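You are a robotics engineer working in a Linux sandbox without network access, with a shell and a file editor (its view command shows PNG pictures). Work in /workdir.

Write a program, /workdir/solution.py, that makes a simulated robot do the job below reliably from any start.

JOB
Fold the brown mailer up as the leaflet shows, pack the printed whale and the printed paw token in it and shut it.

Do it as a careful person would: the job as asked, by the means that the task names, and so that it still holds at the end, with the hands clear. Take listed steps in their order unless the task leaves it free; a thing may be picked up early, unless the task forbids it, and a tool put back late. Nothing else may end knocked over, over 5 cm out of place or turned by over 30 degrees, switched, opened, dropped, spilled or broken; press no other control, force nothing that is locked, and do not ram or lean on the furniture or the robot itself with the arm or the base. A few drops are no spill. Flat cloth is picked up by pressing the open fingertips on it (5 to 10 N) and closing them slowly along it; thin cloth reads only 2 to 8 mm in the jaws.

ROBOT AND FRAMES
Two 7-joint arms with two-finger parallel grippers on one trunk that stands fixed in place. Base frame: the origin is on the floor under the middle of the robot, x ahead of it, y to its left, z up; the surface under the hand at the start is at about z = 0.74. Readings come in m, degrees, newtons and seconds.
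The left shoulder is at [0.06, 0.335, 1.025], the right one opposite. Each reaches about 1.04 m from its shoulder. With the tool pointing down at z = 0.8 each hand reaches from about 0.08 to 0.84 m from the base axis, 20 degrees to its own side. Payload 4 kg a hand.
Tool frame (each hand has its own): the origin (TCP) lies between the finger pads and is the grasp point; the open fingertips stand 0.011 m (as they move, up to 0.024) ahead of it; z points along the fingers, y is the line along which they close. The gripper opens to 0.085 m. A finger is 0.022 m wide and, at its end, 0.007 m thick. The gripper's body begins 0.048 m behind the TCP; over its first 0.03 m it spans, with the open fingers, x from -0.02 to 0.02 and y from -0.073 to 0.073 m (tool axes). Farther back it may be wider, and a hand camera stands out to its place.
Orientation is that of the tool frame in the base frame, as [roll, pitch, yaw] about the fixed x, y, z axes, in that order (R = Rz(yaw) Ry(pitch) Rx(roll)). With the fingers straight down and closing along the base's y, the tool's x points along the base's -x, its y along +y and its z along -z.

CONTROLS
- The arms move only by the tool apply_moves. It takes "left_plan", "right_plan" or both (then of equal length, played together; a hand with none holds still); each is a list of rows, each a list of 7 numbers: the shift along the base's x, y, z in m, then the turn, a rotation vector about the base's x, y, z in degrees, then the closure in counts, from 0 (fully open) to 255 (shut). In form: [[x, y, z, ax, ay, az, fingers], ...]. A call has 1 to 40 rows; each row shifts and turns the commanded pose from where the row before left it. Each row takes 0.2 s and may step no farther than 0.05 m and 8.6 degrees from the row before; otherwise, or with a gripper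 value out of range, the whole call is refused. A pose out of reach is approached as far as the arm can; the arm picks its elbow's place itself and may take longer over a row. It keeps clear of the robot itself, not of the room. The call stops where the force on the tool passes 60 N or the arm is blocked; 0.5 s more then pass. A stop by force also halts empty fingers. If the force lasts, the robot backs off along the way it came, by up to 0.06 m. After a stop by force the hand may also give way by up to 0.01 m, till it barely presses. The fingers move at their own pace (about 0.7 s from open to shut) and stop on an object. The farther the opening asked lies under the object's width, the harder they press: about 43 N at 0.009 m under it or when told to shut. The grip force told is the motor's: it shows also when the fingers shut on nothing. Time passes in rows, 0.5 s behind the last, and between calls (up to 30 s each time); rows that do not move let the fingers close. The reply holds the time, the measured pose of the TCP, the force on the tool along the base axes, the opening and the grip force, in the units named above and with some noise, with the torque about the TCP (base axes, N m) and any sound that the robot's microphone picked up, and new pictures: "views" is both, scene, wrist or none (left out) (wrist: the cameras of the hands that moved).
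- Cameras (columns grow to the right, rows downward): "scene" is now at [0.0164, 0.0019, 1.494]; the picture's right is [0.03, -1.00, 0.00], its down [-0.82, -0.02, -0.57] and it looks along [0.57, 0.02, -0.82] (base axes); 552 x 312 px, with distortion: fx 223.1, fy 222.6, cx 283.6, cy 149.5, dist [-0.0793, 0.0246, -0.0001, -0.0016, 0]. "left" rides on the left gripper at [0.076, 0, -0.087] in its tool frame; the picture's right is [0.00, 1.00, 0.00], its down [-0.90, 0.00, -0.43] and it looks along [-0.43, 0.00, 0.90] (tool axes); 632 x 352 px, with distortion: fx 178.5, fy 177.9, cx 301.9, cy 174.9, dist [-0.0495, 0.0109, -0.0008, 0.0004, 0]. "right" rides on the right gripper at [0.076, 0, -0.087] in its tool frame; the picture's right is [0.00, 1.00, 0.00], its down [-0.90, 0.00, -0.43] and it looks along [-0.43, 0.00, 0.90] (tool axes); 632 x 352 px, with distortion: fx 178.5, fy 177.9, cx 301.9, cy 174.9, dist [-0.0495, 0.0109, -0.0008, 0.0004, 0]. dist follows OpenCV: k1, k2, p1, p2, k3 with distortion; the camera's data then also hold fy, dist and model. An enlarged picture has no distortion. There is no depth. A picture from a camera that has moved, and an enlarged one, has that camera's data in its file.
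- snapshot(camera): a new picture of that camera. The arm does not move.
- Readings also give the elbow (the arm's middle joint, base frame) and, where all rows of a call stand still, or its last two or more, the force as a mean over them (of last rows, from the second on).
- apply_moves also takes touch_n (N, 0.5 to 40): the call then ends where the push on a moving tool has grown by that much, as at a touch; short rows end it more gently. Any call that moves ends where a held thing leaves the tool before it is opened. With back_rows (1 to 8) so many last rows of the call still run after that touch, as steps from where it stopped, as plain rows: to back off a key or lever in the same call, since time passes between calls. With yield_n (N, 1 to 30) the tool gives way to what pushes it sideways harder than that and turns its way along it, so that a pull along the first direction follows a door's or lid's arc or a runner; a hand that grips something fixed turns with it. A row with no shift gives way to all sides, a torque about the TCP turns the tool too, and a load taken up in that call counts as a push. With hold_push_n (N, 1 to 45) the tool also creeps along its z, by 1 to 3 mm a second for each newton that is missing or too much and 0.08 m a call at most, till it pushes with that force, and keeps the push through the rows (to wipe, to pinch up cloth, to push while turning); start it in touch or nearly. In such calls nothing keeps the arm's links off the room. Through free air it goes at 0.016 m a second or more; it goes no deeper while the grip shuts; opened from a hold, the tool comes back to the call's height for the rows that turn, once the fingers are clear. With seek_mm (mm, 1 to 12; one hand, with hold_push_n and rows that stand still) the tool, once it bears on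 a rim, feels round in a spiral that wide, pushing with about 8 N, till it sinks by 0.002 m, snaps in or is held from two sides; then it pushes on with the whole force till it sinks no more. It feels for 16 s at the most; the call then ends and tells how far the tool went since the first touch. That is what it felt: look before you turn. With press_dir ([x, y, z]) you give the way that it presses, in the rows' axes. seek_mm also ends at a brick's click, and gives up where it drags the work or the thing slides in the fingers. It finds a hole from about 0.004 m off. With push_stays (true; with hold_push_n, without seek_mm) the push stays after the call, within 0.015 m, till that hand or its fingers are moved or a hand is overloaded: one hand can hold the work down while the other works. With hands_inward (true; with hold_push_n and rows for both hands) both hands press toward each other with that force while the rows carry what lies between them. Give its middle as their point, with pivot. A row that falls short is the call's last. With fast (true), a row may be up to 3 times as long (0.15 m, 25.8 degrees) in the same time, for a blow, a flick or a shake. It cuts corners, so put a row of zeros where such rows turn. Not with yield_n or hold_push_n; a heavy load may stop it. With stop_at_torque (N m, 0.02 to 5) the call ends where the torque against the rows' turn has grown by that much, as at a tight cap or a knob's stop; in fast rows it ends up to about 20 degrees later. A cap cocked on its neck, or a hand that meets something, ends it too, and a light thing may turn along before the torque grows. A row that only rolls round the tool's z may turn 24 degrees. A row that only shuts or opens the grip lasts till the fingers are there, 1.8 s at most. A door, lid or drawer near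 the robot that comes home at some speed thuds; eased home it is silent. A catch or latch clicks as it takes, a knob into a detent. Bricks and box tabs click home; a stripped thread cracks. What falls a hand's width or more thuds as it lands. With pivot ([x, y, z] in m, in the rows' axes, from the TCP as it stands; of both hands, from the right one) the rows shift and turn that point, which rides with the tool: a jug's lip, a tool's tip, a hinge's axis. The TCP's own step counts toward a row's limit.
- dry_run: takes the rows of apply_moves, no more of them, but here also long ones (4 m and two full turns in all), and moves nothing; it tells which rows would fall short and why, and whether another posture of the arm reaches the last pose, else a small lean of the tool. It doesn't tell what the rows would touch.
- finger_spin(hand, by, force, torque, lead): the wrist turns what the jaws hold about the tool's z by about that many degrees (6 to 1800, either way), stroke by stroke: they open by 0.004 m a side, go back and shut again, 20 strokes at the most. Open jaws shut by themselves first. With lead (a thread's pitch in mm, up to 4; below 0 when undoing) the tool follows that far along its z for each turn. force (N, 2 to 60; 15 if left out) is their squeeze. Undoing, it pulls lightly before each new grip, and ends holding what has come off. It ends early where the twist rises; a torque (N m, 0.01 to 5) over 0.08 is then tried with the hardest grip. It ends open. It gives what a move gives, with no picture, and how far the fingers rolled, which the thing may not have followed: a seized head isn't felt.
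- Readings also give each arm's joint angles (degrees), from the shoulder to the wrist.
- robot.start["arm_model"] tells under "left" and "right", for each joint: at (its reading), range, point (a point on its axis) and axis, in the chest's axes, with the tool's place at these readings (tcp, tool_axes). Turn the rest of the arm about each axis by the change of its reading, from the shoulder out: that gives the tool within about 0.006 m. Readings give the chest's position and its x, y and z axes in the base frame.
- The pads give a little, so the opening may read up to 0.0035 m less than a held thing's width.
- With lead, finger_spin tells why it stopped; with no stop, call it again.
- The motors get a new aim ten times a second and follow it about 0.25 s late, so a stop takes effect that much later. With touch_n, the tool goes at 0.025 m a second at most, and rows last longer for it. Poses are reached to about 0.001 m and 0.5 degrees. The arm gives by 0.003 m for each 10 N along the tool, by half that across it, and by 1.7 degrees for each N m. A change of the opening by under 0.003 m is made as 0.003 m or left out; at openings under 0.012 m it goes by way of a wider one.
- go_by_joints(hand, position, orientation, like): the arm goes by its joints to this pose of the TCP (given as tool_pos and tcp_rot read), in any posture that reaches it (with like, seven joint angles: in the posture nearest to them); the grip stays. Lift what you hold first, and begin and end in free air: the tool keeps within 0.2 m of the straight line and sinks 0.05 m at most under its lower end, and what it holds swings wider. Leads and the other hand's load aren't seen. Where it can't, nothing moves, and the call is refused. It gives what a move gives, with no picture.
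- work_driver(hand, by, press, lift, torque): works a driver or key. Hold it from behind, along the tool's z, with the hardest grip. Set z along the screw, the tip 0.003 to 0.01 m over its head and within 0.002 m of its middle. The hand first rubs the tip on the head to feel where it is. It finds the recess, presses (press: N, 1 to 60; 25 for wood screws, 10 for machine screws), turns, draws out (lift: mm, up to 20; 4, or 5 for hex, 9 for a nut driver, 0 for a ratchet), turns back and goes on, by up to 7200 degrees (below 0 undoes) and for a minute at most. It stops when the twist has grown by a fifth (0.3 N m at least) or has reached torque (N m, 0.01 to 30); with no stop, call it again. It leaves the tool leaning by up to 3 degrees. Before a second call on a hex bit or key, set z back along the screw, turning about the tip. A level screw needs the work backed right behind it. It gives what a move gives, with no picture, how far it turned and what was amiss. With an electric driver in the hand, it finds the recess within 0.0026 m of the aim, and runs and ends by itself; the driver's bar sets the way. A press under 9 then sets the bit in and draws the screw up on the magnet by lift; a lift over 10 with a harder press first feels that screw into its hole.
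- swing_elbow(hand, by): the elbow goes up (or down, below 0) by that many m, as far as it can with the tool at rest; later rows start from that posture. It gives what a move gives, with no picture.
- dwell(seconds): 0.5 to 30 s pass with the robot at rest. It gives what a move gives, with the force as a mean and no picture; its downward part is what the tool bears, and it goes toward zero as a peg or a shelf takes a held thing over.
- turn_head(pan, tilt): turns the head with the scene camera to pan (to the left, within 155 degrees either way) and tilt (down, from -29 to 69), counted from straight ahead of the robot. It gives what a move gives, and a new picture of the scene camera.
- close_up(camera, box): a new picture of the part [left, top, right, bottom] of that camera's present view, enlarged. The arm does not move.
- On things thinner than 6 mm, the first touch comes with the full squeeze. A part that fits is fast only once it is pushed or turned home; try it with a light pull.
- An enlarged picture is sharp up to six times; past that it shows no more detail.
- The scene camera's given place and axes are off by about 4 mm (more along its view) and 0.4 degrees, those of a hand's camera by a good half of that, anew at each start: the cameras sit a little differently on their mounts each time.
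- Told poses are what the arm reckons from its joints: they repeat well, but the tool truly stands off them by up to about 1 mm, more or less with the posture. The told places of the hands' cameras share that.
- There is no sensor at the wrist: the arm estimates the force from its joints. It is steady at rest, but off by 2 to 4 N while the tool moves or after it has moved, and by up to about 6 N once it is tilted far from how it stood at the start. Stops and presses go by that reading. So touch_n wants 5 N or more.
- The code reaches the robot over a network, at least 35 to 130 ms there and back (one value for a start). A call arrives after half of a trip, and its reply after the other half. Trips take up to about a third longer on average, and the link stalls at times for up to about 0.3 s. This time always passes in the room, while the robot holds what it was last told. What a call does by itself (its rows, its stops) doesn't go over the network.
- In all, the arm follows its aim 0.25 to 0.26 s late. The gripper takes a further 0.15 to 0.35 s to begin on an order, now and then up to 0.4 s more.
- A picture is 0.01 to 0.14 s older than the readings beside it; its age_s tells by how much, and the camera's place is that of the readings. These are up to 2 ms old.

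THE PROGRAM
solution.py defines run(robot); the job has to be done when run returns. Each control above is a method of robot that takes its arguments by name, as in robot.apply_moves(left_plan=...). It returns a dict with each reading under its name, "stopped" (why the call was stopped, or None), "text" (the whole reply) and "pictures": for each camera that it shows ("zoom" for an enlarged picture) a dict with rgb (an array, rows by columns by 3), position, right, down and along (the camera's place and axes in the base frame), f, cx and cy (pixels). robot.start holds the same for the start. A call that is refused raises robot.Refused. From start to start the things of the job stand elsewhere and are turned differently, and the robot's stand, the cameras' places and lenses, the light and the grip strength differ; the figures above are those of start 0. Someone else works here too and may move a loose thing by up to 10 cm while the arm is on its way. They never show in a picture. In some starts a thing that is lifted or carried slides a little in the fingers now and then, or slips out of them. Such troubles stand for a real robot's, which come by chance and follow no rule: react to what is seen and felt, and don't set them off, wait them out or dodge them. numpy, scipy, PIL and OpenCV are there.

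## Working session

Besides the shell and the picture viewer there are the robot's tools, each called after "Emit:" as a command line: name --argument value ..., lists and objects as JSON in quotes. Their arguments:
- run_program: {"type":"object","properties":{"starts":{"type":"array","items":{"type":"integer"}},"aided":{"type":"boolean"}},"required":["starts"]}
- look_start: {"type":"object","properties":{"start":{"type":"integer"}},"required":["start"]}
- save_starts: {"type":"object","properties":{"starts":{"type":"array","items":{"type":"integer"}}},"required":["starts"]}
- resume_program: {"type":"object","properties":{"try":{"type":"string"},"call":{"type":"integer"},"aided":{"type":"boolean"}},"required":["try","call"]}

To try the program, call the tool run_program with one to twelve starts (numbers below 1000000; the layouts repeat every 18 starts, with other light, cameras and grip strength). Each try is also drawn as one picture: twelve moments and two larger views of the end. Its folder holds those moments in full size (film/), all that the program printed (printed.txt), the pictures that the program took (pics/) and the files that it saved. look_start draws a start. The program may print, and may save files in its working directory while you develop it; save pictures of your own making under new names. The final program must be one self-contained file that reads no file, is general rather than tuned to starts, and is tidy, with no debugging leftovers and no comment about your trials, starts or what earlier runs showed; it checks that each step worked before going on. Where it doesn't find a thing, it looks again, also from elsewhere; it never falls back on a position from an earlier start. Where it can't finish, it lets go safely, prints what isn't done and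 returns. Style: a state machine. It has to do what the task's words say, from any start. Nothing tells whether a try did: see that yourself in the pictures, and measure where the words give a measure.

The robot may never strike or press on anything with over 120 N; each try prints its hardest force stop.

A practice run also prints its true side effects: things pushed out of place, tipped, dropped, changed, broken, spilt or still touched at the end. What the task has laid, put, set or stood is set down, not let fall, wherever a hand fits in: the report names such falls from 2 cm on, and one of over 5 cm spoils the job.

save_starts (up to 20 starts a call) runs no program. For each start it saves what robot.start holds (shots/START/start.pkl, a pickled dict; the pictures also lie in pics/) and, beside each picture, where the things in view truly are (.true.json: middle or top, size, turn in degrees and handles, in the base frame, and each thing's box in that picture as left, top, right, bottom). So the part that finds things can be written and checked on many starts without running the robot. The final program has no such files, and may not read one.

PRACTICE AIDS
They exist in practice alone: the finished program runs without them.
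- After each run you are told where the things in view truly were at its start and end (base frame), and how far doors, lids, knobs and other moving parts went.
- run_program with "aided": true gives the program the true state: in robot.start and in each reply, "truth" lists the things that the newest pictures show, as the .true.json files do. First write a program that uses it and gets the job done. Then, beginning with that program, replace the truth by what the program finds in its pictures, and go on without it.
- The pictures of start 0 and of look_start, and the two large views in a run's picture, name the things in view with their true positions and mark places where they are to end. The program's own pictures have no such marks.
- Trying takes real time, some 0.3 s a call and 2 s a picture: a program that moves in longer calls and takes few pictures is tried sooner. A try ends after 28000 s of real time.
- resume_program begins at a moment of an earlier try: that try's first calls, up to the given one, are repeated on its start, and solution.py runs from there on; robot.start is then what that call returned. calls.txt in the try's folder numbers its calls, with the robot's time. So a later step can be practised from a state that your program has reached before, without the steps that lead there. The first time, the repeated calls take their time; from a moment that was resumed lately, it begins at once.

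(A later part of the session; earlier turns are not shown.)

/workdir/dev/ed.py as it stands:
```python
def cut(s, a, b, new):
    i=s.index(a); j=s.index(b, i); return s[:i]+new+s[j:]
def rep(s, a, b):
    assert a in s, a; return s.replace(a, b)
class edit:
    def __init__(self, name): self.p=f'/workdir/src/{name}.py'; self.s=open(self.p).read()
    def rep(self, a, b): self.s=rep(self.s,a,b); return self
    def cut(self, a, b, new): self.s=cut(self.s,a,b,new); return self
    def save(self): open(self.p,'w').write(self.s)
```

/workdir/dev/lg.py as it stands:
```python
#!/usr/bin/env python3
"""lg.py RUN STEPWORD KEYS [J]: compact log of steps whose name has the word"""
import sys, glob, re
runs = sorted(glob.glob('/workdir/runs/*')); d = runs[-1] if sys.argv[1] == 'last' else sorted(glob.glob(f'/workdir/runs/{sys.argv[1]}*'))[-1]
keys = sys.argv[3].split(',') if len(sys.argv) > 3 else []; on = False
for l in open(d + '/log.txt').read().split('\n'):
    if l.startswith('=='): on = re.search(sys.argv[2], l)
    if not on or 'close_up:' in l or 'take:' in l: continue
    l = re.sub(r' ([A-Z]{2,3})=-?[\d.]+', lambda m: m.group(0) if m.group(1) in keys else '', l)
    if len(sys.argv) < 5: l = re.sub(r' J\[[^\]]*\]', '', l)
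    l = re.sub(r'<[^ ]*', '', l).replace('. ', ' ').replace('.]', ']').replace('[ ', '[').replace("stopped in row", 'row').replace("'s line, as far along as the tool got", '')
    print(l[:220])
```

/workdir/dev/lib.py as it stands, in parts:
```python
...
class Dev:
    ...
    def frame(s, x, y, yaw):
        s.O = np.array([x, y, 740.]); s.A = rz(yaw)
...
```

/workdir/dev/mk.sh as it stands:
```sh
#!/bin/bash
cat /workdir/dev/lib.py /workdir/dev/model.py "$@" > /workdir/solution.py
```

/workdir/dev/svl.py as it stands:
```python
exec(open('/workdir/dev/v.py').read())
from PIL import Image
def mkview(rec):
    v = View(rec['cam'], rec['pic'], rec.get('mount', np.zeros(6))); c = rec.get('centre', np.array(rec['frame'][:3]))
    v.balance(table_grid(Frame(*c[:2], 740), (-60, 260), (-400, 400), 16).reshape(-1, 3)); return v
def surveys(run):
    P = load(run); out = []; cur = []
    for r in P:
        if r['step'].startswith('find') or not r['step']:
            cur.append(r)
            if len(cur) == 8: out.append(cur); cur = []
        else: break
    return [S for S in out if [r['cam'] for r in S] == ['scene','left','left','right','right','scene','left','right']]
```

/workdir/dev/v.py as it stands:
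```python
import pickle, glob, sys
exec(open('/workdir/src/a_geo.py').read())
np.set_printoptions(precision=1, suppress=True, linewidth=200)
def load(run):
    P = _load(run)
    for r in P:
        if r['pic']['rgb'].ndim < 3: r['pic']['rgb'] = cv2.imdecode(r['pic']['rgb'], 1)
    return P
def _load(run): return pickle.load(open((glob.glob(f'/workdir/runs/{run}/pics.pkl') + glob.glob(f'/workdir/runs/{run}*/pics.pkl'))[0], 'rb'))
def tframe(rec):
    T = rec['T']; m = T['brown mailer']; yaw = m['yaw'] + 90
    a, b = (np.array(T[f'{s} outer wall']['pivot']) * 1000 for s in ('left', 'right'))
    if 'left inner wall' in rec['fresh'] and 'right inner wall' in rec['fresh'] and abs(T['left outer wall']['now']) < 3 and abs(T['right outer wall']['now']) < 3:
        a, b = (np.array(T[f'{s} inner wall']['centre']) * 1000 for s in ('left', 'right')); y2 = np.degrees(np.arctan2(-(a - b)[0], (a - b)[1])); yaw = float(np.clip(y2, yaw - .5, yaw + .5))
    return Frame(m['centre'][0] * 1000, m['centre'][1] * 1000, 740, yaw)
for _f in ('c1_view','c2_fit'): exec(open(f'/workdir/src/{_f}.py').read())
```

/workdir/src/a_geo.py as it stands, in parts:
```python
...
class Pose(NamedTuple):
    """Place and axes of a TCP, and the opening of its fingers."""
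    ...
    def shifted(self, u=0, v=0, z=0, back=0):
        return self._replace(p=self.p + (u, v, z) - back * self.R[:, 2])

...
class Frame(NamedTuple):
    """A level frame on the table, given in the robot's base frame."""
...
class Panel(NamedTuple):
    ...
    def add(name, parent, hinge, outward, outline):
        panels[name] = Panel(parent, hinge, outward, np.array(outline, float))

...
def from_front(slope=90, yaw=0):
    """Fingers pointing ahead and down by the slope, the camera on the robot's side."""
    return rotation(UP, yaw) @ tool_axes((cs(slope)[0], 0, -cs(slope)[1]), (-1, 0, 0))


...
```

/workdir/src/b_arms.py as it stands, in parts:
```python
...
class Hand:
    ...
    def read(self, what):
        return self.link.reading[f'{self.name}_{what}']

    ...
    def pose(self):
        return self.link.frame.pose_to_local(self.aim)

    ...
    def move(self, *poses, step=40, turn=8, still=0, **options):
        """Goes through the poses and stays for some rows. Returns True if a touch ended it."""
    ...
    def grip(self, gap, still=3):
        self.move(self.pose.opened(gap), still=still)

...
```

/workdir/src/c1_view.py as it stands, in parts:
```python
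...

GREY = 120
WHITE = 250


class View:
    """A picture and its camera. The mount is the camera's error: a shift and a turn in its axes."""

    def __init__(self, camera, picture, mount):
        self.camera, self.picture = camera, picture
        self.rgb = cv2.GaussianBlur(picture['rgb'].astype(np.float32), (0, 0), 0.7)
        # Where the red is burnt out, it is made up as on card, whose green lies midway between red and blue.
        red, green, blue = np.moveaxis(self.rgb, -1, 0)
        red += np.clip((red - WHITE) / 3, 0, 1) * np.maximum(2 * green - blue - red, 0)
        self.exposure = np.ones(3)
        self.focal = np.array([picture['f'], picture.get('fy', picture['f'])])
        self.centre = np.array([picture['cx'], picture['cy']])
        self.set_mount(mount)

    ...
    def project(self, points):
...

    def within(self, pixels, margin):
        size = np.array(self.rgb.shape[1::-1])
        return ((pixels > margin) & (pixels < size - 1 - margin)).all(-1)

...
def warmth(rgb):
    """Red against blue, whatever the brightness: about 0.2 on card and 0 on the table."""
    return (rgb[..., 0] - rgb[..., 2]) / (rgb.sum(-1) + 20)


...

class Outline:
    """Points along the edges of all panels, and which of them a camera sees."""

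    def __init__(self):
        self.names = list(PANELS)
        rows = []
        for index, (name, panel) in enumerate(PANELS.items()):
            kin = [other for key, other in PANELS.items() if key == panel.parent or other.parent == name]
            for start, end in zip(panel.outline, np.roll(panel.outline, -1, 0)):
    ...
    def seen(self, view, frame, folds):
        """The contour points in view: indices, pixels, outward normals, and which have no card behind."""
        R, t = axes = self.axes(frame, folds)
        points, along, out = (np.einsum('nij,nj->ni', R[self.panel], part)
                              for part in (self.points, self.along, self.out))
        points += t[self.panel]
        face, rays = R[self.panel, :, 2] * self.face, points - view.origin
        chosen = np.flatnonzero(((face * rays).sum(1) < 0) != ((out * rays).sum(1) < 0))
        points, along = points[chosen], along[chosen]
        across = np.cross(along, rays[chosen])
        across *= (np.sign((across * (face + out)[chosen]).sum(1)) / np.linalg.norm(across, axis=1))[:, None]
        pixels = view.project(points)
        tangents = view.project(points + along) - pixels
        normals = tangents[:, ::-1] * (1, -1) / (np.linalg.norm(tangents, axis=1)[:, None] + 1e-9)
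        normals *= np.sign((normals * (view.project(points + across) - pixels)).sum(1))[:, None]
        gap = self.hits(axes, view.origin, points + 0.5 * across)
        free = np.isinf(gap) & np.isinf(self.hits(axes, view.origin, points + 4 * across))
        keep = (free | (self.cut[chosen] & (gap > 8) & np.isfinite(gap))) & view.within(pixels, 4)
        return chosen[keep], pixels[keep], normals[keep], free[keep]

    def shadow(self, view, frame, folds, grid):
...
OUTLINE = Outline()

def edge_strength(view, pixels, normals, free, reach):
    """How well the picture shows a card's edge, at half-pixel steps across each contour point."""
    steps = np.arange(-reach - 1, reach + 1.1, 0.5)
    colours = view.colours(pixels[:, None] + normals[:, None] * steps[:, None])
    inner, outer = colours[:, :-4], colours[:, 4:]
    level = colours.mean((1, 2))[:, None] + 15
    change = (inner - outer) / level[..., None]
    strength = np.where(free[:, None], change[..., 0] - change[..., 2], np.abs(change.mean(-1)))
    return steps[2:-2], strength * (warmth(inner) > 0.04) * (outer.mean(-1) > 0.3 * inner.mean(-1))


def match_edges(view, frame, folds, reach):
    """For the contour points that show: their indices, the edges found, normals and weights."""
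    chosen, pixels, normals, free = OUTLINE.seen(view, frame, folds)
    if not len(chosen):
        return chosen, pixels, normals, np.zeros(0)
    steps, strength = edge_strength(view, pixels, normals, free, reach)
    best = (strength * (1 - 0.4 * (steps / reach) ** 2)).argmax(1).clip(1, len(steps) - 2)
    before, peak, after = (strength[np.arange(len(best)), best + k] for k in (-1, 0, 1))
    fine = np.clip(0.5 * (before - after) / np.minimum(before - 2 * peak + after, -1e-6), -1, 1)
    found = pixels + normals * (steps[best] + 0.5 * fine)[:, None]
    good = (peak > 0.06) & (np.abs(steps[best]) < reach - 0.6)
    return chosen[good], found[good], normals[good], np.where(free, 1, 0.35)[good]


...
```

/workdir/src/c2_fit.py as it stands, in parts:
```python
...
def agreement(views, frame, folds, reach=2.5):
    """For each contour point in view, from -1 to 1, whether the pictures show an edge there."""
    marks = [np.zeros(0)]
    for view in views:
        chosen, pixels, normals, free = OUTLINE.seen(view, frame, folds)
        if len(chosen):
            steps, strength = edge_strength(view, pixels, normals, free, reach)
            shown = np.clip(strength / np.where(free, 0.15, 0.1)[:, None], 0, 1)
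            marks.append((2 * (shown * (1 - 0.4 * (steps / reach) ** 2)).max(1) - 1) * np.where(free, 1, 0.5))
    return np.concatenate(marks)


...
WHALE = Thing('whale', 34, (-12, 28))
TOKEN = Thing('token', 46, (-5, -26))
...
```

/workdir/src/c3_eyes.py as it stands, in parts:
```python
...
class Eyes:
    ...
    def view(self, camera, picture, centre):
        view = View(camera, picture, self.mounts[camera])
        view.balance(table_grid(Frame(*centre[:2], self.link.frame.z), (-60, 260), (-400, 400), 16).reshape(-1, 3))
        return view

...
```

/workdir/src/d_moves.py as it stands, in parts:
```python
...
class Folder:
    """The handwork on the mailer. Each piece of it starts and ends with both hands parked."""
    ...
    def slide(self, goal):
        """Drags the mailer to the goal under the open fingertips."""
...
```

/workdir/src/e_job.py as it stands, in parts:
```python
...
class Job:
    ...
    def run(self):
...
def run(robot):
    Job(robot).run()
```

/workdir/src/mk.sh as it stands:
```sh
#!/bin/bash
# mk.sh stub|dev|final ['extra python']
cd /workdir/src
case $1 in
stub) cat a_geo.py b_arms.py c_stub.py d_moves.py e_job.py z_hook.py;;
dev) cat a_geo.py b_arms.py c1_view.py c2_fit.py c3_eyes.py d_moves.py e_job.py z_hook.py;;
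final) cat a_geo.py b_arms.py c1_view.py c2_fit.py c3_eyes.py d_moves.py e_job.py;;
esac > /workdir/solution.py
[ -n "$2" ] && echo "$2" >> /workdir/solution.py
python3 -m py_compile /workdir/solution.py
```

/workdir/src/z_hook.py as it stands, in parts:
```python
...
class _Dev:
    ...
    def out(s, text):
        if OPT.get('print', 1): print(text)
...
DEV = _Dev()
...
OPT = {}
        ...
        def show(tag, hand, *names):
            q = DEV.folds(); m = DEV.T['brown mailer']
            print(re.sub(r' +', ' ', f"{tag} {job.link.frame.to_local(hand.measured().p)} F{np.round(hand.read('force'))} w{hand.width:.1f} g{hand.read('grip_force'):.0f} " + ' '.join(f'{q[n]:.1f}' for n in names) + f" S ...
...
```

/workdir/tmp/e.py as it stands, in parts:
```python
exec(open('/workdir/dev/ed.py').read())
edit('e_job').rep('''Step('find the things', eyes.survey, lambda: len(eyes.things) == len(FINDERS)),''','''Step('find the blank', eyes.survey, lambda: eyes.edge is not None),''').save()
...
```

View /workdir/tmp/a.png

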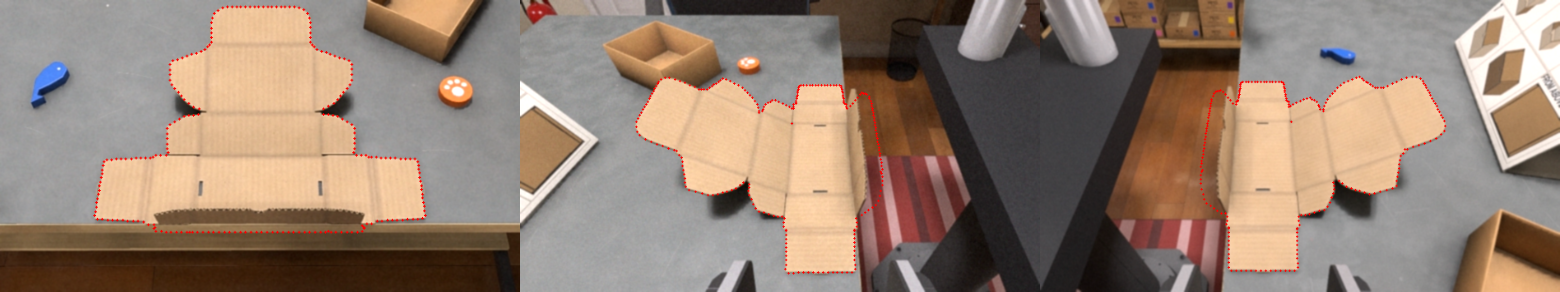

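```bash
cd /workdir; cat > dev/scan.py <<'EOF'
"""margins of the hinge scans against the truth"""
exec(open('/workdir/dev/svl.py').read())
from multiprocessing import Pool
def one(run):
    P = load(run); out = []
    for i, r in enumerate(P):
        if 'creases' in r and r['creases'][0] and re.search(sys.argv[2], r['step']) and i + 4 < len(P):
            k = i; V = {}
            while P[k]['tag'] == 'three_views': V[P[k]['cam']] = P[k]; k += 1
            V = [mkview(x) for x in V.values()]; nxt = P[k + 1] if k + 1 < len(P) else P[k]
            fr = Frame(*nxt['frame']); truth = P[k]['folds']; folds = {**nxt['belief']}
            for v in V: v.table_edge = r['edge']
            for name in r['creases'][0]:
                angles = np.arange(-9, 125, 3)
                s = np.array([agreement(V, fr, {**folds, name: a}).sum() for a in angles])
                near = np.abs(angles - truth[name]) < 7
                out.append((s[near].max() - s[~near].max(), run[4:], name, round(truth[name]), angles[near][s[near].argmax()], angles[~near][s[~near].argmax()]))
    return out
runs = [d.split('/')[1] for d in sorted(glob.glob(f'runs/{sys.argv[1]}_*/pics.pkl'))]
R = sorted(sum(Pool(2).map(one, runs), []))
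print(len(R), 'median', np.median([r[0] for r in R]).round())
for r in R[:int(sys.argv[3]) if len(sys.argv) > 3 else 8]: print(f'{r[0]:.0f}', *r[1:])
EOF
time python3 dev/scan.py '0[56][781]' 'front wall' 14
```

```text
22 median 60.0
-27 start20 front 80 81 30
1 start32 front 84 84 57
15 start18 front 84 78 66
19 start20 front 82 84 30
21 start10 front 84 84 75
47 start29 front 84 81 75
51 start3 front 84 81 75
53 start31 front 84 81 75
54 start7 front 84 87 66
56 start34 front 83 84 75
60 start35 front 84 81 75
60 start4 front 84 87 66
63 start27 front 84 81 75
66 start19 front 83 81 75
real	0m9.340s
user	0m17.410s
sys	0m0.562s
```

```bash
cd /workdir; python3 dev/scan.py '0[56][781]' '.' 16 | paste - - - - ; cp src/c1_view.py tmp/c1_view.bak; python3 - <<'EOF'
exec(open('dev/ed.py').read())
edit('c1_view').rep('''        return chosen[keep], pixels[keep]''','''        behind = view.origin + (points - view.origin) * (view.origin[2] - frame.z) / np.maximum(view.origin[2] - points[:, 2:], 1)
        free &= (behind[:, 0] > view.table_edge + 3)
        return chosen[keep], pixels[keep]''').rep('''        self.exposure = np.ones(3)
''','''        self.exposure = np.ones(3)
        self.table_edge = 0
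''').save()
EOF
python3 dev/scan.py '0[56][781]' '.' 16 | paste - - - -
```

```text
265 median 52.0	-27 start20 front 80 81 30	1 start32 front 84 84 57	2 start34 right front ear 93 93 84
2 start30 right back ear 91 96 99	3 start3 left wing 93 99 102	3 start6 right back ear 93 99 102	3 start23 left wing 92 93 99
3 start30 left wing 93 99 102	3 start34 left front ear 93 93 102	4 start35 left wing 92 93 102	4 start4 right front ear 92 90 99
4 start21 right wing 95 96 102	4 start19 right front ear 92 90 84	4 start2 right front ear 92 93 84	4 start32 right front ear 94 93 102
4 start20 right front ear 93 93 84			
265 median 43.0	-44 start32 front 84 84 99	-37 start20 front 82 81 99	-22 start22 front 84 84 99
-6 start20 front 80 81 99	2 start34 right front ear 93 93 84	2 start30 right back ear 91 96 99	3 start3 left wing 93 99 102
3 start6 right back ear 93 99 102	3 start23 left wing 92 93 99	3 start30 left wing 93 99 102	3 start34 left front ear 93 93 102
4 start35 left wing 92 93 102	4 start4 right front ear 92 90 99	4 start21 right wing 95 96 102	4 start19 right front ear 92 90 84
4 start2 right front ear 92 93 84			
```

```bash
cd /workdir; cp tmp/c1_view.bak src/c1_view.py; python3 - <<'EOF'
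exec(open('dev/ed.py').read())
edit('c1_view').rep('''        self.exposure = np.ones(3)
''','''        self.exposure = np.ones(3)
        self.table_edge = 0
''').rep('''    def within(self, pixels, margin):''','''    def before_table(self, pixels, z):
        """Whether these pixels show the room in front of the table, whose colour may be any."""
        a, b = self.project(np.array([(self.table_edge, y, z) for y in (-100, 100)]))
        normal = (b - a)[::-1] * (1, -1)
        return (pixels - a) @ normal * ((self.project(np.array([self.table_edge + 50, 0, z])) - a) @ normal) < 0

    def within(self, pixels, margin):''').rep('''    strength = np.where(free[:, None], change[..., 0] - change[..., 2], np.abs(change.mean(-1)))
''','''    strength = np.where(free[:, None], change[..., 0] - change[..., 2], np.abs(change.mean(-1)))
    if view.table_edge:
        strength = np.where(view.before_table(pixels, 740)[:, None], np.maximum(strength, GAIN * np.abs(change.mean(-1))), strength)
''').rep("GREY = 120\n","GREY = 120\nimport os; GAIN = float(os.environ['G'])\n").save()
EOF
for g in 1 0.5; do G=$g python3 dev/scan.py '0[56][781]' 'front wall|back wall|lift|shut' 12 | paste - - - -; done
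```

```text
85 median 274.0	35 start20 front 82 81 99	38 start35 front 84 81 69	41 start3 front 84 81 72
47 start29 front 84 81 75	53 start20 front 80 81 99	53 start31 front 84 81 75	55 start6 front 85 81 72
63 start27 front 84 81 75	66 start19 front 83 81 75	66 start2 front 80 81 72	66 start30 front 81 78 72
70 start21 front 85 81 75			
85 median 274.0	41 start3 front 84 81 72	44 start35 front 84 81 75	47 start29 front 84 81 75
53 start31 front 84 81 75	57 start6 front 85 81 72	63 start27 front 84 81 75	66 start19 front 83 81 75
66 start30 front 81 78 72	68 start2 front 80 81 72	70 start21 front 85 81 75	74 start32 front 84 84 66
77 start20 front 82 81 30			
```

```bash
cd /workdir; cp tmp/c1_view.bak src/c1_view.py; python3 - <<'EOF'
exec(open('dev/ed.py').read())
e=edit('c1_view').rep('''    def __init__(self, camera, picture, mount):
        self.camera, self.picture = camera, picture
''','''    def __init__(self, camera, picture, mount, table_edge=0):
        self.camera, self.picture, self.table_edge = camera, picture, table_edge
''').rep('''        """The contour points in view: indices, pixels, outward normals, and which have no card behind."""''','''        """The points of the mailer's contour that this view should show."""''').rep('''        return chosen[keep], pixels[keep], normals[keep], free[keep]
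''','''        to_table = (view.origin[2] - frame.z) / np.maximum(-rays[chosen, 2], 1)
        off_table = view.origin[0] + rays[chosen, 0] * to_table < view.table_edge + 3
        shade = np.where(free, 0.5 * off_table, 1)
        return Contour(*(part[keep] for part in (chosen, pixels, normals, free, shade)))
''').rep('''class Outline:''','''class Contour(NamedTuple):
    """Points of the outline as one camera sees them."""
    chosen: np.ndarray      # their indices
    pixels: np.ndarray
    normals: np.ndarray     # outward, in the picture
    free: np.ndarray        # no card lies behind, so the edge shows in warmth
    shade: np.ndarray       # how far a step in brightness counts as the edge


class Outline:''').cut("def edge_strength(", "def match_edges", '''def edge_strength(view, contour, reach):
    """How well the picture shows a card's edge, at half-pixel steps across each contour point."""
    steps = np.arange(-reach - 1, reach + 1.1, 0.5)
    colours = view.colours(contour.pixels[:, None] + contour.normals[:, None] * steps[:, None])
    inner, outer = colours[:, :-4], colours[:, 4:]
    level = colours.mean((1, 2))[:, None] + 15
    change = (inner - outer) / level[..., None]
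    strength = np.maximum(contour.free[:, None] * (change[..., 0] - change[..., 2]),
                          contour.shade[:, None] * np.abs(change.mean(-1)))
    return steps[2:-2], strength * (warmth(inner) > 0.04) * (outer.mean(-1) > 0.3 * inner.mean(-1))


''').rep("    chosen, pixels, normals, free = OUTLINE.seen(view, frame, folds)\n    if not len(chosen):","    chosen, pixels, normals, free, _ = contour = OUTLINE.seen(view, frame, folds)\n    if not len(chosen):").rep("edge_strength(view, pixels, normals, free, reach)","edge_strength(view, contour, reach)").save()
edit('c2_fit').cut("        chosen, pixels, normals, free = OUTLINE.seen","    return np.concatenate(marks)",'''        contour = OUTLINE.seen(view, frame, folds)
        if len(contour.chosen):
            steps, strength = edge_strength(view, contour, reach)
            shown = np.clip(strength / np.where(contour.free, 0.15, 0.1)[:, None], 0, 1)
            best = (shown * (1 - 0.4 * (steps / reach) ** 2)).max(1)
            marks.append((2 * best - 1) * np.where(contour.free, 1, 0.5))
''').save()
edit('c3_eyes').rep('''        view = View(camera, picture, self.mounts[camera])
        view.balance''','''        view = View(camera, picture, self.mounts[camera], self.edge or 0)
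        view.balance''').save()
EOF
python3 dev/scan.py '0[56][781]' 'front wall|back wall|lift|shut' 8 | paste - - - -; ls dev; sed -n 1,40p dev/rl.sh
```

```text
85 median 274.0	28 start32 front 84 84 99	37 start3 front 84 81 72	41 start35 front 84 81 75
41 start29 front 84 81 75	47 start31 front 84 81 72	58 start6 front 85 81 72	59 start27 front 84 81 69
62 start22 front 84 84 99			
chk.py
e1.py
e10.py
e11.py
e12.py
e13.py
e14.py
e15.py
e16.py
e17.py
e18.py
e19.py
e2.py
e20.py
e21.py
e22.py
e23.py
e24.py
e25.py
e26.py
e27.py
e28.py
e29.py
e3.py
e30.py
e31.py
e4.py
e5.py
e6.py
e7.py
e8.py
e9.py
ed.py
expo.py
fake.py
kin.py
lg.py
lib.py
lid.py
mk.sh
model.py
mounts.py
moved.py
pr.py
rl.sh
scan.py
sheet.py
show.py
st.py
sum.py
sv.py
svl.py
tok.py
tok2.py
util.py
v.py
python3 /workdir/dev/lg.py $1 "roll the ${2:-left}" LO,LT,LI,BA,FR,RO,RT,RI | sed -E 's/ \|\| row [^>]*//; s/ M\(.*//; s/ t[0-9]+ / /' | grep -v "park:" | cut -c1-130 | sed -n "${3:-9,30}p"
```

```bash
cd /workdir; for r in 057_start7 051_start8 057_start10 051_start15 052_start9 051_start12; do grep -m1 -o "M([0-9]*,[-0-9]*,[0-9]*,[-0-9]*" runs/$r/log.txt | head -1; done
cat > tmp/inject.py <<'EOF'
OPT.update(truth=0, tries=6, print=0)
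def _setup(job):
    c = DEV.T['brown mailer']['centre']; key = round(c[0] * 1000), round(c[1] * 1000)
    kind = KINDS[min(KINDS, key=lambda k: np.hypot(k[0] - key[0], k[1] - key[1]))]; print('inject', kind)
    fold, link, done = job.folder, job.link, set()
    def once(tag):
        new = tag not in done; done.add(tag); return new
    def shove(name, du, dv, dyaw=0, real=True):
        old = getattr(fold, name)
        def new(*a):
            if once(name):
                f = link.frame
                if real: Folder.slide(fold, Frame(f.x + du, f.y + dv, f.z, f.yaw + dyaw)); link.frame = f
                else: link.frame = Frame(f.x - du, f.y - dv, f.z, f.yaw - dyaw)
                print('shoved before', name)
            return old(*a)
        setattr(fold, name, new)
    def drop(thing, where):
        old = job.packer.pick
        def pick(t):
            r = old(t)
            if t is thing and once(thing):
                hand = r[0]; hand.move(hand.pose.shifted(z=85), step=15)
                hand.move(Pose(np.array([where[0], where[1], hand.pose.p[2]]), from_front(84, where[2])), step=25, still=1)
                hand.carrying = False; hand.grip(70); hand.carrying = True; print('dropped', t.name); hand.grip(0, still=6)
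            return r
        job.packer.pick = pick
    if kind == 'first': shove('slide', 55, -70, 8, False); drop(WHALE, (0, 10, 0))
    if kind == 'edge': shove('lift_lid', 70, 50); shove('fold_ears', 40, -60); drop(TOKEN, (-15, 0, 0))
    if kind == 'late': shove('roll_side', 50, 50, 8); drop(WHALE, (-10, 125, 0)); shove('fold_tuck', 30, -70, -10)
    if kind == 'front': shove('raise_front', 60, -30); drop(TOKEN, (10, -125, 0)); shove('fold_wing', -20, 60, 10)
OPT['setup'] = _setup
EOF
```

```text
M(491,-26,741,19
M(484,7,741,-26
M(539,-69,741,18
M(477,6,741,7
M(476,-149,741,24
M(580,17,741,12
```

```bash
cd /workdir; echo "KINDS = {(491,-26): 'first', (484,7): 'edge', (539,-69): 'late', (476,-149): 'front'}" >> tmp/inject.py; src/mk.sh dev "$(cat tmp/inject.py)"
```

```text
(no output)
```

Emit:
run_program --starts '[25,26,28,45]' --aided true

```text
start 25: the program ran to its end; ended at 868 s after 468 calls; force stops 0; side effects: order whale on the floor; order whale was dropped, not set down; picture: runs/062_start25/film.png
truly, at the start (base frame, m): brown mailer middle [0.491, -0.026, 0.741], turned -71.0 degrees; printed whale middle [0.544, 0.299, 0.748], turned 109.0 degrees; brown mailer inside top [0.494, -0.025, 0.743], turned -71.0 degrees; printed paw token middle [0.533, -0.3, 0.748], turned -55.0 degrees; brown mailer right inner wall middle [0.548, -0.195, 0.741], turned to -0.0 degrees (shut 90.0, open 0.0); brown mailer left back ear middle [0.531, 0.094, 0.741], turned to 0.0 degrees (shut 90.0, open 0.0); brown mailer right wall top middle [0.538, -0.164, 0.741], turned to -0.0 degrees (shut 90.0, open 0.0); brown mailer right front ear middle [0.451, -0.147, 0.741], turned to -0.0 degrees (shut 90.0, open 0.0);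 brown mailer left inner wall middle [0.433, 0.142, 0.741], turned to -0.0 degrees (shut 90.0, open 0.0); brown mailer left wall top middle [0.443, 0.112, 0.741], turned to -0.0 degrees (shut 90.0, open 0.0); brown mailer right outer wall middle [0.527, -0.133, 0.741], turned to -0.0 degrees (shut 90.0, open 0.0); brown mailer left lid wing middle [0.607, 0.112, 0.741], turned to 0.0 degrees (shut 90.0, open 0.0); brown mailer left outer wall middle [0.454, 0.081, 0.741], turned to -0.0 degrees (shut 90.0, open 0.0); brown mailer right back ear middle [0.596, -0.097, 0.741], turned to 0.0 degrees (shut 90.0, open 0.0); brown mailer back wall middle [0.565, -0.001, 0.741], turned to -0.0 degrees (shut 90.0, open 0.0); brown mailer left front ear middle [0.385, 0.044, 0.741], turned to -0.0 degrees (shut 90.0, open 0.0)
truly, at the end (base frame, m): brown mailer middle [0.38, 0.054, 0.741], turned 168.0 degrees; printed whale middle [0.539, -0.232, 0.017], turned 81.0 degrees; brown mailer inside top [0.379, 0.05, 0.743], turned 168.0 degrees; printed paw token middle [0.39, -0.06, 0.748], turned -61.0 degrees; brown mailer left lid wing middle [0.462, -0.012, 0.848], turned to -0.6 degrees (shut 90.0, open 0.0); brown mailer tuck flap middle [0.371, 0.009, 0.921], turned to -0.5 degrees (shut 90.0, open 0.0); brown mailer left wall top middle [0.459, 0.038, 0.8], turned to 94.1 degrees (shut 90.0, open 0.0); brown mailer lid middle [0.37, 0.008, 0.848], turned to 1.3 degrees (shut 90.0, open 0.0); brown mailer left outer wall middle [0.462, 0.037, 0.771], turned to 89.6 degrees (shut 90.0, open 0.0); brown mailer left inner wall middle [0.455, 0.039, 0.771], turned to 85.2 degrees (shut 90.0, open 0.0); brown mailer left front ear middle [0.464, 0.065, 0.769], turned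 to 89.4 degrees (shut 90.0, open 0.0); brown mailer back wall middle [0.37, 0.006, 0.771], turned to 90.1 degrees (shut 90.0, open 0.0); brown mailer right wall top middle [0.302, 0.071, 0.8], turned to 93.6 degrees (shut 90.0, open 0.0); brown mailer right outer wall middle [0.298, 0.071, 0.771], turned to 89.6 degrees (shut 90.0, open 0.0); brown mailer right lid wing middle [0.279, 0.026, 0.848], turned to 0.0 degrees (shut 90.0, open 0.0); brown mailer right inner wall middle [0.305, 0.07, 0.771], turned to 85.7 degrees (shut 90.0, open 0.0)
truly, parts that move: brown mailer right inner wall turns from 90 (shut) to 0 (open) degrees: -0 at the start, -0 to 100.8 on the way, 85.7 at the end; brown mailer left back ear turns from 90 (shut) to 0 (open) degrees: 0 at the start, -30.9 to 160.5 on the way, 89.4 at the end; brown mailer right wall top turns from 90 (shut) to 0 (open) degrees: -0 at the start, -0.4 to 98.4 on the way, 93.6 at the end; brown mailer right front ear turns from 90 (shut) to 0 (open) degrees: -0 at the start, -14.5 to 161.1 on the way, 89.6 at the end; brown mailer left inner wall turns from 90 (shut) to 0 (open) degrees: -0 at the start, -0 to 105.7 on the way, 85.2 at the end; brown mailer left wall top turns from 90 (shut) to 0 (open) degrees: -0 at the start, -0 to 98.5 on the way, 94.1 at the end; brown mailer right outer wall turns from 90 (shut) to 0 (open) degrees: -0 at the start, -0 to 90.5 on the way, 89.6 at the end; brown mailer left lid wing turns from 90 (shut) to 0 (open) degrees: 0 at the start, -6.6 to 0 on the way, -0.6 at the end
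 the shoulder); short by 0.009 m and 0.0 degrees)
#446 t857 lift:337<back_off:1528 R[-113. -199. 223.] F[ 0. -0. -0.] w49.5 J[ -7 83 -72 27 7 118 106] || right hand out of reach, approached as far as the arm can: row 1 (row 1: joint 6 at its end (1 is at the shoulder); short by 0.016 m and 1.0 degrees)
#447 t858 lift:337<back_off:1530 R[-113. -199. 239.] F[-1. -0. -0.] w49.5 J[ -7 82 -72 28 6 117 104] || right hand out of reach, approached as far as the arm can: row 2 (row 2: joint 6 at its end (1 is at the shoulder); short by 0.007 m and 1.0 degrees)
#448 t859 lift:337<back_off:1530 R[-113. -199. 246.] F[ 2. -1. -1.] w49.5 J[ -7 81 -73 27 6 118 104] || right hand out of reach, approached as far as the arm can: row 1 (row 1: joint 6 at its end (1 is at the shoulder); short by 0.012 m and 1.0 degrees)
#449 t860 lift:337<back_off:1530 R[-113. -199. 254.] F[-0. -0. -1.] w49.5 J[ -7 80 -73 27 6 118 103] || right hand out of reach, approached as far as the arm can: row 1 (row 1: joint 6 at its end (1 is at the shoulder); short by 0.016 m and 1.0 degrees)
#454 t864 arrive:971<hold_lid:1216 R[-106. -200. 249.] F[-0. -1. 0.] w49.5 J[ -6 82 -79 26 11 118 102] || right hand out of reach, approached as far as the arm can: row 1 (row 1: joint 6 at its end (1 is at the shoulder); short by 0.03 m and 6.0 degrees)
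crease the tuck flap: the right hand cannot reach its pose
#455 t865 lift:337<back_off:1528 R[-108. -203. 252.] F[ 0. -1. 0.] w49.5 J[ -6 80 -72 26 5 117 104] || right hand out of reach, approached as far as the arm can: row 1 (row 1: joint 6 at its end (1 is at the shoulder); short by 0.007 m and 0.0 degrees)
#456 t866 lift:337<back_off:1528 R[-109. -203. 252.] F[ 0. -0. 0.] w49.5 J[ -6 80 -69 26 3 118 105] || right hand out of reach, approached as far as the arm can: row 1 (row 1: joint 6 at its end (1 is at the shoulder); short by 0.016 m and 1.0 degrees)
#457 t866 lift:337<back_off:1530 R[-110. -203. 266.] F[-0. 0. -2.] w49.5 J[ -7 80 -74 26 6 118 103] || right hand out of reach, approached as far as the arm can: row 2 (row 2: joint 6 at its end (1 is at the shoulder); short by 0.005 m and 1.0 degrees)
#459 t868 back_off:1531<attempt:1541 R[-107. -204. 269.] F[-0. -1. -1.] w49.5 J[ -7 79 -74 26 6 117 102] || right hand out of reach, approached as far as the arm can: row 1 (row 1: joint 6 at its end (1 is at the shoulder); short by 0.036 m and 0.0 degrees)
Not done: crease the tuck flap; fold the left wing in; fold the right wing in; shut the lid
real 1343s

start 26: the program ran to its end; ended at 807 s after 425 calls; force stops 0; side effects: none; picture: runs/062_start26/film.png
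truly, at the start (base frame, m): brown mailer middle [0.484, 0.007, 0.741], turned -116.0 degrees; printed whale middle [0.518, 0.287, 0.748], turned -65.0 degrees; brown mailer inside top [0.487, 0.005, 0.743], turned -116.0 degrees; printed paw token middle [0.56, -0.301, 0.748], turned -72.0 degrees; brown mailer right back ear middle [0.508, -0.118, 0.741], turned to 0.0 degrees (shut 90.0, open 0.0); brown mailer right lid wing middle [0.581, -0.146, 0.741], turned to 0.0 degrees (shut 90.0, open 0.0); brown mailer right inner wall middle [0.405, -0.152, 0.741], turned to -0.0 degrees (shut 90.0, open 0.0); brown mailer right wall top middle [0.419, -0.124, 0.741], turned to -0.0 degrees (shut 90.0, open 0.0); brown mailer right outer wall middle [0.433, -0.094, 0.741], turned to -0.0 degrees (shut 90.0, open 0.0); brown mailer back wall middle [0.554, -0.028, 0.741], turned to -0.0 degrees (shut 90.0, open 0.0); brown mailer lid middle [0.623, -0.062, 0.741], turned to -0.0 degrees (shut 90.0, open 0.0); brown mailer right front ear middle [0.37, -0.049, 0.741], turned to -0.0 degrees (shut 90.0, open 0.0); brown mailer tuck flap middle [0.688, -0.095, 0.741], turned to -0.0 degrees (shut 90.0, open 0.0); brown mailer left inner wall middle [0.563, 0.166, 0.741], turned to -0.0 degrees (shut 90.0, open 0.0); brown mailer left front ear middle [0.46, 0.132, 0.741], turned to -0.0 degrees (shut 90.0, open 0.0); shipping box middle [0.744, -0.272, 0.77], turned -132.0 degrees
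truly, at the end (base frame, m): brown mailer middle [0.422, 0.096, 0.741], turned -113.0 degrees; printed whale middle [0.437, 0.125, 0.751], turned -17.0 degrees; brown mailer inside top [0.426, 0.094, 0.743], turned -113.0 degrees; printed paw token middle [0.451, -0.055, 0.748], turned -85.0 degrees; brown mailer left lid wing middle [0.502, 0.163, 0.848], turned to 0.0 degrees (shut 90.0, open 0.0); brown mailer left wall top middle [0.454, 0.169, 0.8], turned to 93.9 degrees (shut 90.0, open 0.0); brown mailer right lid wing middle [0.427, -0.008, 0.848], turned to 1.5 degrees (shut 90.0, open 0.0); brown mailer left outer wall middle [0.456, 0.172, 0.771], turned to 89.6 degrees (shut 90.0, open 0.0); brown mailer left inner wall middle [0.453, 0.166, 0.771], turned to 85.4 degrees (shut 90.0, open 0.0); brown mailer right wall top middle [0.39, 0.022, 0.8], turned to 93.9 degrees (shut 90.0, open 0.0); brown mailer tuck flap middle [0.462, 0.079, 0.921], turned to 0.5 degrees (shut 90.0, open 0.0); brown mailer right outer wall middle [0.389, 0.019, 0.771], turned to 89.6 degrees (shut 90.0, open 0.0); brown mailer lid middle [0.465, 0.077, 0.848], turned to 1.5 degrees (shut 90.0, open 0.0); brown mailer back wall middle [0.467, 0.076, 0.771], turned to 90.8 degrees (shut 90.0, open 0.0); brown mailer front wall middle [0.377, 0.115, 0.771], turned to 90.0 degrees (shut 90.0, open 0.0)
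truly, parts that move: brown mailer right back ear turns from 90 (shut) to 0 (open) degrees: 0 at the start, -29.8 to 156.8 on the way, 89.4 at the end; brown mailer right lid wing turns from 90 (shut) to 0 (open) degrees: 0 at the start, 0 to 1.5 on the way, 1.5 at the end; brown mailer right inner wall turns from 90 (shut) to 0 (open) degrees: -0 at the start, -0 to 109.4 on the way, 85.4 at the end; brown mailer right wall top turns from 90 (shut) to 0 (open) degrees: -0 at the start, -0.4 to 98.1 on the way, 93.9 at the end; brown mailer right outer wall turns from 90 (shut) to 0 (open) degrees: -0 at the start, -0 to 90.5 on the way, 89.6 at the end; brown mailer back wall turns from 90 (shut) to 0 (open) degrees: -0 at the start, -0 to 148.7 on the way, 90.8 at the end; brown mailer lid turns from 90 (shut) to 0 (open) degrees: -0 at the start, -0.2 to 10.7 on the way, 1.5 at the end; brown mailer right front ear turns from 90 (shut) to 0 (open) degrees: -0 at the start, -3.4 to 158.2 on the way, 89.4 at the end
an: row 1 (row 1: joint 6 at its end (1 is at the shoulder); short by 0.021 m and 0.0 degrees)
#394 t785 lift:337<back_off:1530 L[-16. 364. 240.] F[4. 1. 2.] w59.6 J[-44 73 -60 36 5 117 114] || left hand out of reach, approached as far as the arm can: row 1 (row 1: joint 6 at its end (1 is at the shoulder); short by 0.006 m and 0.0 degrees)
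#395 t786 lift:337<back_off:1530 L[-16. 365. 246.] F[2. 1. 1.] w59.6 J[-44 72 -60 36 4 118 113] || left hand out of reach, approached as far as the arm can: row 1 (row 1: joint 6 at its end (1 is at the shoulder); short by 0.013 m and 1.0 degrees)
#396 t787 lift:337<back_off:1530 L[-16. 365. 251.] F[4. 1. 2.] w59.6 J[-44 72 -60 36 4 118 113] || left hand out of reach, approached as far as the arm can: row 1 (row 1: joint 6 at its end (1 is at the shoulder); short by 0.02 m and 1.0 degrees)
#406 t796 search_table:915<pack:1378 L[-16. 363. 234.] F[4. 0. 2.] w59.6 J[-42 71 -51 36 -2 118 117] || left hand out of reach, approached as far as the arm can: row 2 (row 2: joint 6 at its end (1 is at the shoulder); short by 0.016 m and 0.0 degrees)
pack the token: the left hand cannot reach its pose
#407 t797 lift:337<back_off:1528 L[-16. 364. 234.] F[3. 1. 1.] w59.6 J[-43 72 -56 36 2 118 116] || left hand out of reach, approached as far as the arm can: row 1 (row 1: joint 6 at its end (1 is at the shoulder); short by 0.01 m and 0.0 degrees)
#408 t797 lift:337<back_off:1528 L[-16. 365. 236.] F[3. 1. 2.] w59.6 J[-43 72 -56 36 2 118 116] || left hand out of reach, approached as far as the arm can: row 1 (row 1: joint 6 at its end (1 is at the shoulder); short by 0.02 m and 1.0 degrees)
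#409 t798 lift:337<back_off:1530 L[-16. 364. 241.] F[5. 1. 3.] w59.6 J[-44 73 -60 36 4 118 113] || left hand out of reach, approached as far as the arm can: row 1 (row 1: joint 6 at its end (1 is at the shoulder); short by 0.006 m and 0.0 degrees)
#410 t799 lift:337<back_off:1530 L[-16. 366. 246.] F[4. 0. 4.] w59.6 J[-44 72 -60 36 4 117 113] || left hand out of reach, approached as far as the arm can: row 1 (row 1: joint 6 at its end (1 is at the shoulder); short by 0.012 m and 1.0 degrees)
#411 t800 lift:337<back_off:1530 L[-16. 365. 250.] F[2. 1. 2.] w59.6 J[-44 71 -57 36 2 117 114] || left hand out of reach, approached as far as the arm can: row 1 (row 1: joint 6 at its end (1 is at the shoulder); short by 0.021 m and 1.0 degrees)
Not done: pack the token; crease the tuck flap; fold the left wing in; fold the right wing in; shut the lid
real 1262s

start 28: the program ran to its end; ended at 961 s after 439 calls; force stops 0; side effects: none; picture: runs/062_start28/film.png
truly, at the start (base frame, m): brown mailer middle [0.539, -0.069, 0.741], turned -72.0 degrees; printed whale middle [0.562, 0.279, 0.748], turned 42.0 degrees; brown mailer inside top [0.543, -0.068, 0.743], turned -72.0 degrees; printed paw token middle [0.58, -0.389, 0.748], turned -109.0 degrees; brown mailer left inner wall middle [0.483, 0.1, 0.741], turned to -0.0 degrees (shut 90.0, open 0.0); brown mailer left wall top middle [0.493, 0.069, 0.741], turned to -0.0 degrees (shut 90.0, open 0.0); brown mailer right inner wall middle [0.595, -0.238, 0.741], turned to -0.0 degrees (shut 90.0, open 0.0); brown mailer right front ear middle [0.498, -0.19, 0.741], turned to -0.0 degrees (shut 90.0, open 0.0); brown mailer right wall top middle [0.585, -0.208, 0.741], turned to -0.0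 degrees (shut 90.0, open 0.0); brown mailer left outer wall middle [0.503, 0.038, 0.741], turned to -0.0 degrees (shut 90.0, open 0.0); brown mailer left back ear middle [0.58, 0.051, 0.741], turned to 0.0 degrees (shut 90.0, open 0.0); brown mailer right outer wall middle [0.574, -0.176, 0.741], turned to -0.0 degrees (shut 90.0, open 0.0); brown mailer left lid wing middle [0.657, 0.068, 0.741], turned to 0.0 degrees (shut 90.0, open 0.0); brown mailer left front ear middle [0.434, 0.003, 0.741], turned to -0.0 degrees (shut 90.0, open 0.0); brown mailer right back ear middle [0.644, -0.141, 0.741], turned to 0.0 degrees (shut 90.0, open 0.0); brown mailer front wall middle [0.465, -0.094, 0.741], turned to 0.0 degrees (shut 90.0, open 0.0)
truly, at the end (base frame, m): brown mailer middle [0.502, -0.054, 0.741], turned -90.0 degrees; brown mailer inside top [0.506, -0.054, 0.743], turned -90.0 degrees; printed paw token middle [0.482, -0.076, 0.751], turned -123.0 degrees; brown mailer right wall top middle [0.502, -0.134, 0.8], turned to 94.0 degrees (shut 90.0, open 0.0); brown mailer left wall top middle [0.502, 0.027, 0.8], turned to 93.7 degrees (shut 90.0, open 0.0); brown mailer right outer wall middle [0.501, -0.137, 0.771], turned to 89.5 degrees (shut 90.0, open 0.0); brown mailer left outer wall middle [0.502, 0.03, 0.771], turned to 89.5 degrees (shut 90.0, open 0.0); brown mailer right inner wall middle [0.502, -0.13, 0.771], turned to 85.3 degrees (shut 90.0, open 0.0); brown mailer right lid wing middle [0.503, -0.122, 0.777], turned to 99.7 degrees (shut 90.0, open 0.0); brown mailer left inner wall middle [0.502, 0.023, 0.771], turned to 85.6 degrees (shut 90.0, open 0.0); brown mailer left lid wing middle [0.504, 0.017, 0.777], turned to 93.0 degrees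 (shut 90.0, open 0.0); shipping box middle [0.737, -0.447, 0.77], turned -38.0 degrees; brown mailer lid middle [0.502, -0.054, 0.798], turned to 91.4 degrees (shut 90.0, open 0.0); brown mailer back wall middle [0.55, -0.054, 0.771], turned to 91.1 degrees (shut 90.0, open 0.0); brown mailer tuck flap middle [0.456, -0.053, 0.77], turned to 88.2 degrees (shut 90.0, open 0.0); brown mailer front wall middle [0.453, -0.053, 0.771], turned to 89.3 degrees (shut 90.0, open 0.0)
truly, parts that move: brown mailer left inner wall turns from 90 (shut) to 0 (open) degrees: -0 at the start, -0 to 107.3 on the way, 85.6 at the end; brown mailer left wall top turns from 90 (shut) to 0 (open) degrees: -0 at the start, -0 to 97.8 on the way, 93.7 at the end; brown mailer right inner wall turns from 90 (shut) to 0 (open) degrees: -0 at the start, -0 to 109.5 on the way, 85.3 at the end; brown mailer right front ear turns from 90 (shut) to 0 (open) degrees: -0 at the start, -13.8 to 161.4 on the way, 89.4 at the end; brown mailer right wall top turns from 90 (shut) to 0 (open) degrees: -0 at the start, -0.4 to 99.2 on the way, 94 at the end; brown mailer left outer wall turns from 90 (shut) to 0 (open) degrees: -0 at the start, -0 to 90.5 on the way, 89.5 at the end; brown mailer left back ear turns from 90 (shut) to 0 (open) degrees: 0 at the start, -27.2 to 157.5 on the way, 89.4 at the end; brown mailer right outer wall turns from 90 (shut) to 0 (open) degrees: -0 at the start, -0 to 90.4 on the way, 89.5 at the end
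inject late
shoved before roll_side
roll the left wall over: the mailer has been moved
dropped whale
pack the whale: the thing slipped out of the left hand
pack the whale: the thing slipped out of the left hand
shoved before fold_tuck
crease the tuck flap: the mailer has been moved
The mailer is folded, packed and shut.
real 1527s

start 45: the program ran to its end; ended at 873 s after 489 calls; force stops 0; side effects: order paw on the floor; order paw was dropped, not set down; picture: runs/062_start45/film.png
truly, at the start (base frame, m): brown mailer middle [0.476, -0.149, 0.741], turned -66.0 degrees; printed whale middle [0.551, 0.257, 0.748], turned 123.0 degrees; brown mailer inside top [0.479, -0.147, 0.743], turned -66.0 degrees; printed paw token middle [0.509, -0.398, 0.748], turned -86.0 degrees; brown mailer left lid wing middle [0.58, -0.001, 0.741], turned to 0.0 degrees (shut 90.0, open 0.0); brown mailer left back ear middle [0.505, -0.025, 0.741], turned to 0.0 degrees (shut 90.0, open 0.0); brown mailer left inner wall middle [0.404, 0.014, 0.741], turned to -0.0 degrees (shut 90.0, open 0.0); brown mailer left wall top middle [0.417, -0.015, 0.741], turned to -0.0 degrees (shut 90.0, open 0.0); brown mailer left outer wall middle [0.43, -0.046, 0.741], turned to -0.0 degrees (shut 90.0, open 0.0); brown mailer right front ear middle [0.446, -0.273, 0.741], turned to -0.0 degrees (shut 90.0, open 0.0); brown mailer lid middle [0.618, -0.086, 0.741], turned to -0.0 degrees (shut 90.0, open 0.0); brown mailer tuck flap middle [0.685, -0.057, 0.741], turned to -0.0 degrees (shut 90.0, open 0.0); brown mailer back wall middle [0.548, -0.117, 0.741], turned to -0.0 degrees (shut 90.0, open 0.0); brown mailer right wall top middle [0.535,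 -0.282, 0.741], turned to -0.0 degrees (shut 90.0, open 0.0); brown mailer right inner wall middle [0.547, -0.312, 0.741], turned to -0.0 degrees (shut 90.0, open 0.0); brown mailer right outer wall middle [0.521, -0.252, 0.741], turned to -0.0 degrees (shut 90.0, open 0.0)
truly, at the end (base frame, m): brown mailer middle [0.342, 0.221, 0.741], turned 177.0 degrees; printed whale middle [0.375, 0.218, 0.751], turned -85.0 degrees; brown mailer inside top [0.342, 0.217, 0.743], turned 177.0 degrees; brown mailer left lid wing middle [0.433, 0.17, 0.848], turned to 0.0 degrees (shut 90.0, open 0.0); brown mailer tuck flap middle [0.34, 0.179, 0.921], turned to 0.9 degrees (shut 90.0, open 0.0); brown mailer lid middle [0.34, 0.175, 0.848], turned to 1.5 degrees (shut 90.0, open 0.0); brown mailer left wall top middle [0.423, 0.216, 0.8], turned to 93.6 degrees (shut 90.0, open 0.0); brown mailer right lid wing middle [0.247, 0.181, 0.848], turned to 0.9 degrees (shut 90.0, open 0.0); brown mailer left outer wall middle [0.426, 0.216, 0.771], turned to 89.5 degrees (shut 90.0, open 0.0); brown mailer left inner wall middle [0.419, 0.217, 0.771], turned to 85.7 degrees (shut 90.0, open 0.0); brown mailer back wall middle [0.34, 0.172, 0.771], turned to 91.1 degrees (shut 90.0, open 0.0); brown mailer right wall top middle [0.262, 0.225, 0.8], turned to 93.9 degrees (shut 90.0, open 0.0); brown mailer right outer wall middle [0.259, 0.225, 0.771], turned to 89.6 degrees (shut 90.0, open 0.0); brown mailer right inner wall middle [0.266, 0.225, 0.771], turned to 85.4 degrees (shut 90.0, open 0.0); brown mailer front wall middle [0.345, 0.27, 0.771], turned to 89.8 degrees (shut 90.0, open 0.0); mailer leaflet middle [0.918, 0.026, 0.873], turned -79.0 degrees
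truly, parts that move: brown mailer left lid wing turns from 90 (shut) to 0 (open) degrees: 0 at the start, 0 to 0 on the way, 0 at the end; brown mailer left back ear turns from 90 (shut) to 0 (open) degrees: 0 at the start, -27.8 to 158 on the way, 89.4 at the end; brown mailer left inner wall turns from 90 (shut) to 0 (open) degrees: -0 at the start, -0 to 110.7 on the way, 85.7 at the end; brown mailer left wall top turns from 90 (shut) to 0 (open) degrees: -0 at the start, -0 to 98.5 on the way, 93.6 at the end; brown mailer left outer wall turns from 90 (shut) to 0 (open) degrees: -0 at the start, -0 to 90.4 on the way, 89.5 at the end; brown mailer right front ear turns from 90 (shut) to 0 (open) degrees: -0 at the start, -14.4 to 157.9 on the way, 89.4 at the end; brown mailer lid turns from 90 (shut) to 0 (open) degrees: -0 at the start, -0.5 to 10.7 on the way, 1.5 at the end; brown mailer tuck flap turns from 90 (shut) to 0 (open) degrees: -0 at the start, -0 to 2.4 on the way, 0.9 at the end
 4: the arm would meet the robot's body; short by 0.018 m and 6.0 degrees)
shut the lid: the left hand cannot reach its pose
#457 t855 back_off:1531<attempt:1541 L[ 37. 255. 340.] F[2. 2. 0.] w52.4 J[-108 45 -175 124 8 89 -48] || left hand out of reach, approached as far as the arm can: row 1 (row 1: joint 3 at its end (1 is at the shoulder); short by 0.032 m and 0.0 degrees)
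#458 t856 lift:337<back_off:1528 R[-155. -170. 276.] F[-2. -0. -1.] w50.3 J[ 12 81 -73 14 4 117 98] || right hand out of reach, approached as far as the arm can: row 1 (row 1: joint 6 at its end (1 is at the shoulder); short by 0.008 m and 0.0 degrees)
#459 t857 lift:337<back_off:1528 R[-157. -171. 277.] F[-3. -0. -1.] w50.3 J[ 12 81 -73 13 4 118 98] || right hand out of reach, approached as far as the arm can: row 1 (row 1: joint 6 at its end (1 is at the shoulder); short by 0.016 m and 1.0 degrees)
#461 t858 back_off:1531<attempt:1541 R[-155. -173. 277.] F[-2. -2. -1.] w50.3 J[ 13 81 -73 11 4 119 98] || right hand out of reach, approached as far as the arm can: row 1 (row 1: joint 6 at its end (1 is at the shoulder); short by 0.034 m and 0.0 degrees)
#466 t865 arrive:971<hold_rim:1227 L[ 23. 245. 305.] F[ 1. -2. 1.] w52.4 J[-109 40 -174 130 8 82 -51] || left hand out of reach, approached as far as the arm can: row 2 (row 2: the arm would meet the robot's body; short by 0.027 m and 5.0 degrees)
shut the lid: the left hand cannot reach its pose
#469 t870 back_off:1531<attempt:1541 L[ 22. 269. 347.] F[ 2. -1. 4.] w52.4 J[ -84 40 -175 122 10 92 -76] || left hand out of reach, approached as far as the arm can: row 2 (row 2: the arm would meet the robot's body; short by 0.03 m and 0.0 degrees)
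#470 t870 lift:337<back_off:1528 R[-158. -178. 279.] F[-3. 0. -2.] w50.3 J[ 12 81 -73 13 4 118 98] || right hand out of reach, approached as far as the arm can: row 1 (row 1: joint 6 at its end (1 is at the shoulder); short by 0.008 m and 0.0 degrees)
#471 t871 lift:337<back_off:1528 R[-159. -179. 280.] F[-3. 0. -2.] w50.3 J[ 12 81 -73 12 4 118 98] || right hand out of reach, approached as far as the arm can: row 1 (row 1: joint 6 at its end (1 is at the shoulder); short by 0.016 m and 1.0 degrees)
#473 t873 back_off:1531<attempt:1541 R[-157. -181. 279.] F[-3. 1. -1.] w50.3 J[ 13 81 -73 11 4 118 98] || right hand out of reach, approached as far as the arm can: row 1 (row 1: joint 6 at its end (1 is at the shoulder); short by 0.033 m and 0.0 degrees)
The mailer is folded, packed and shut.
real 1371s
```

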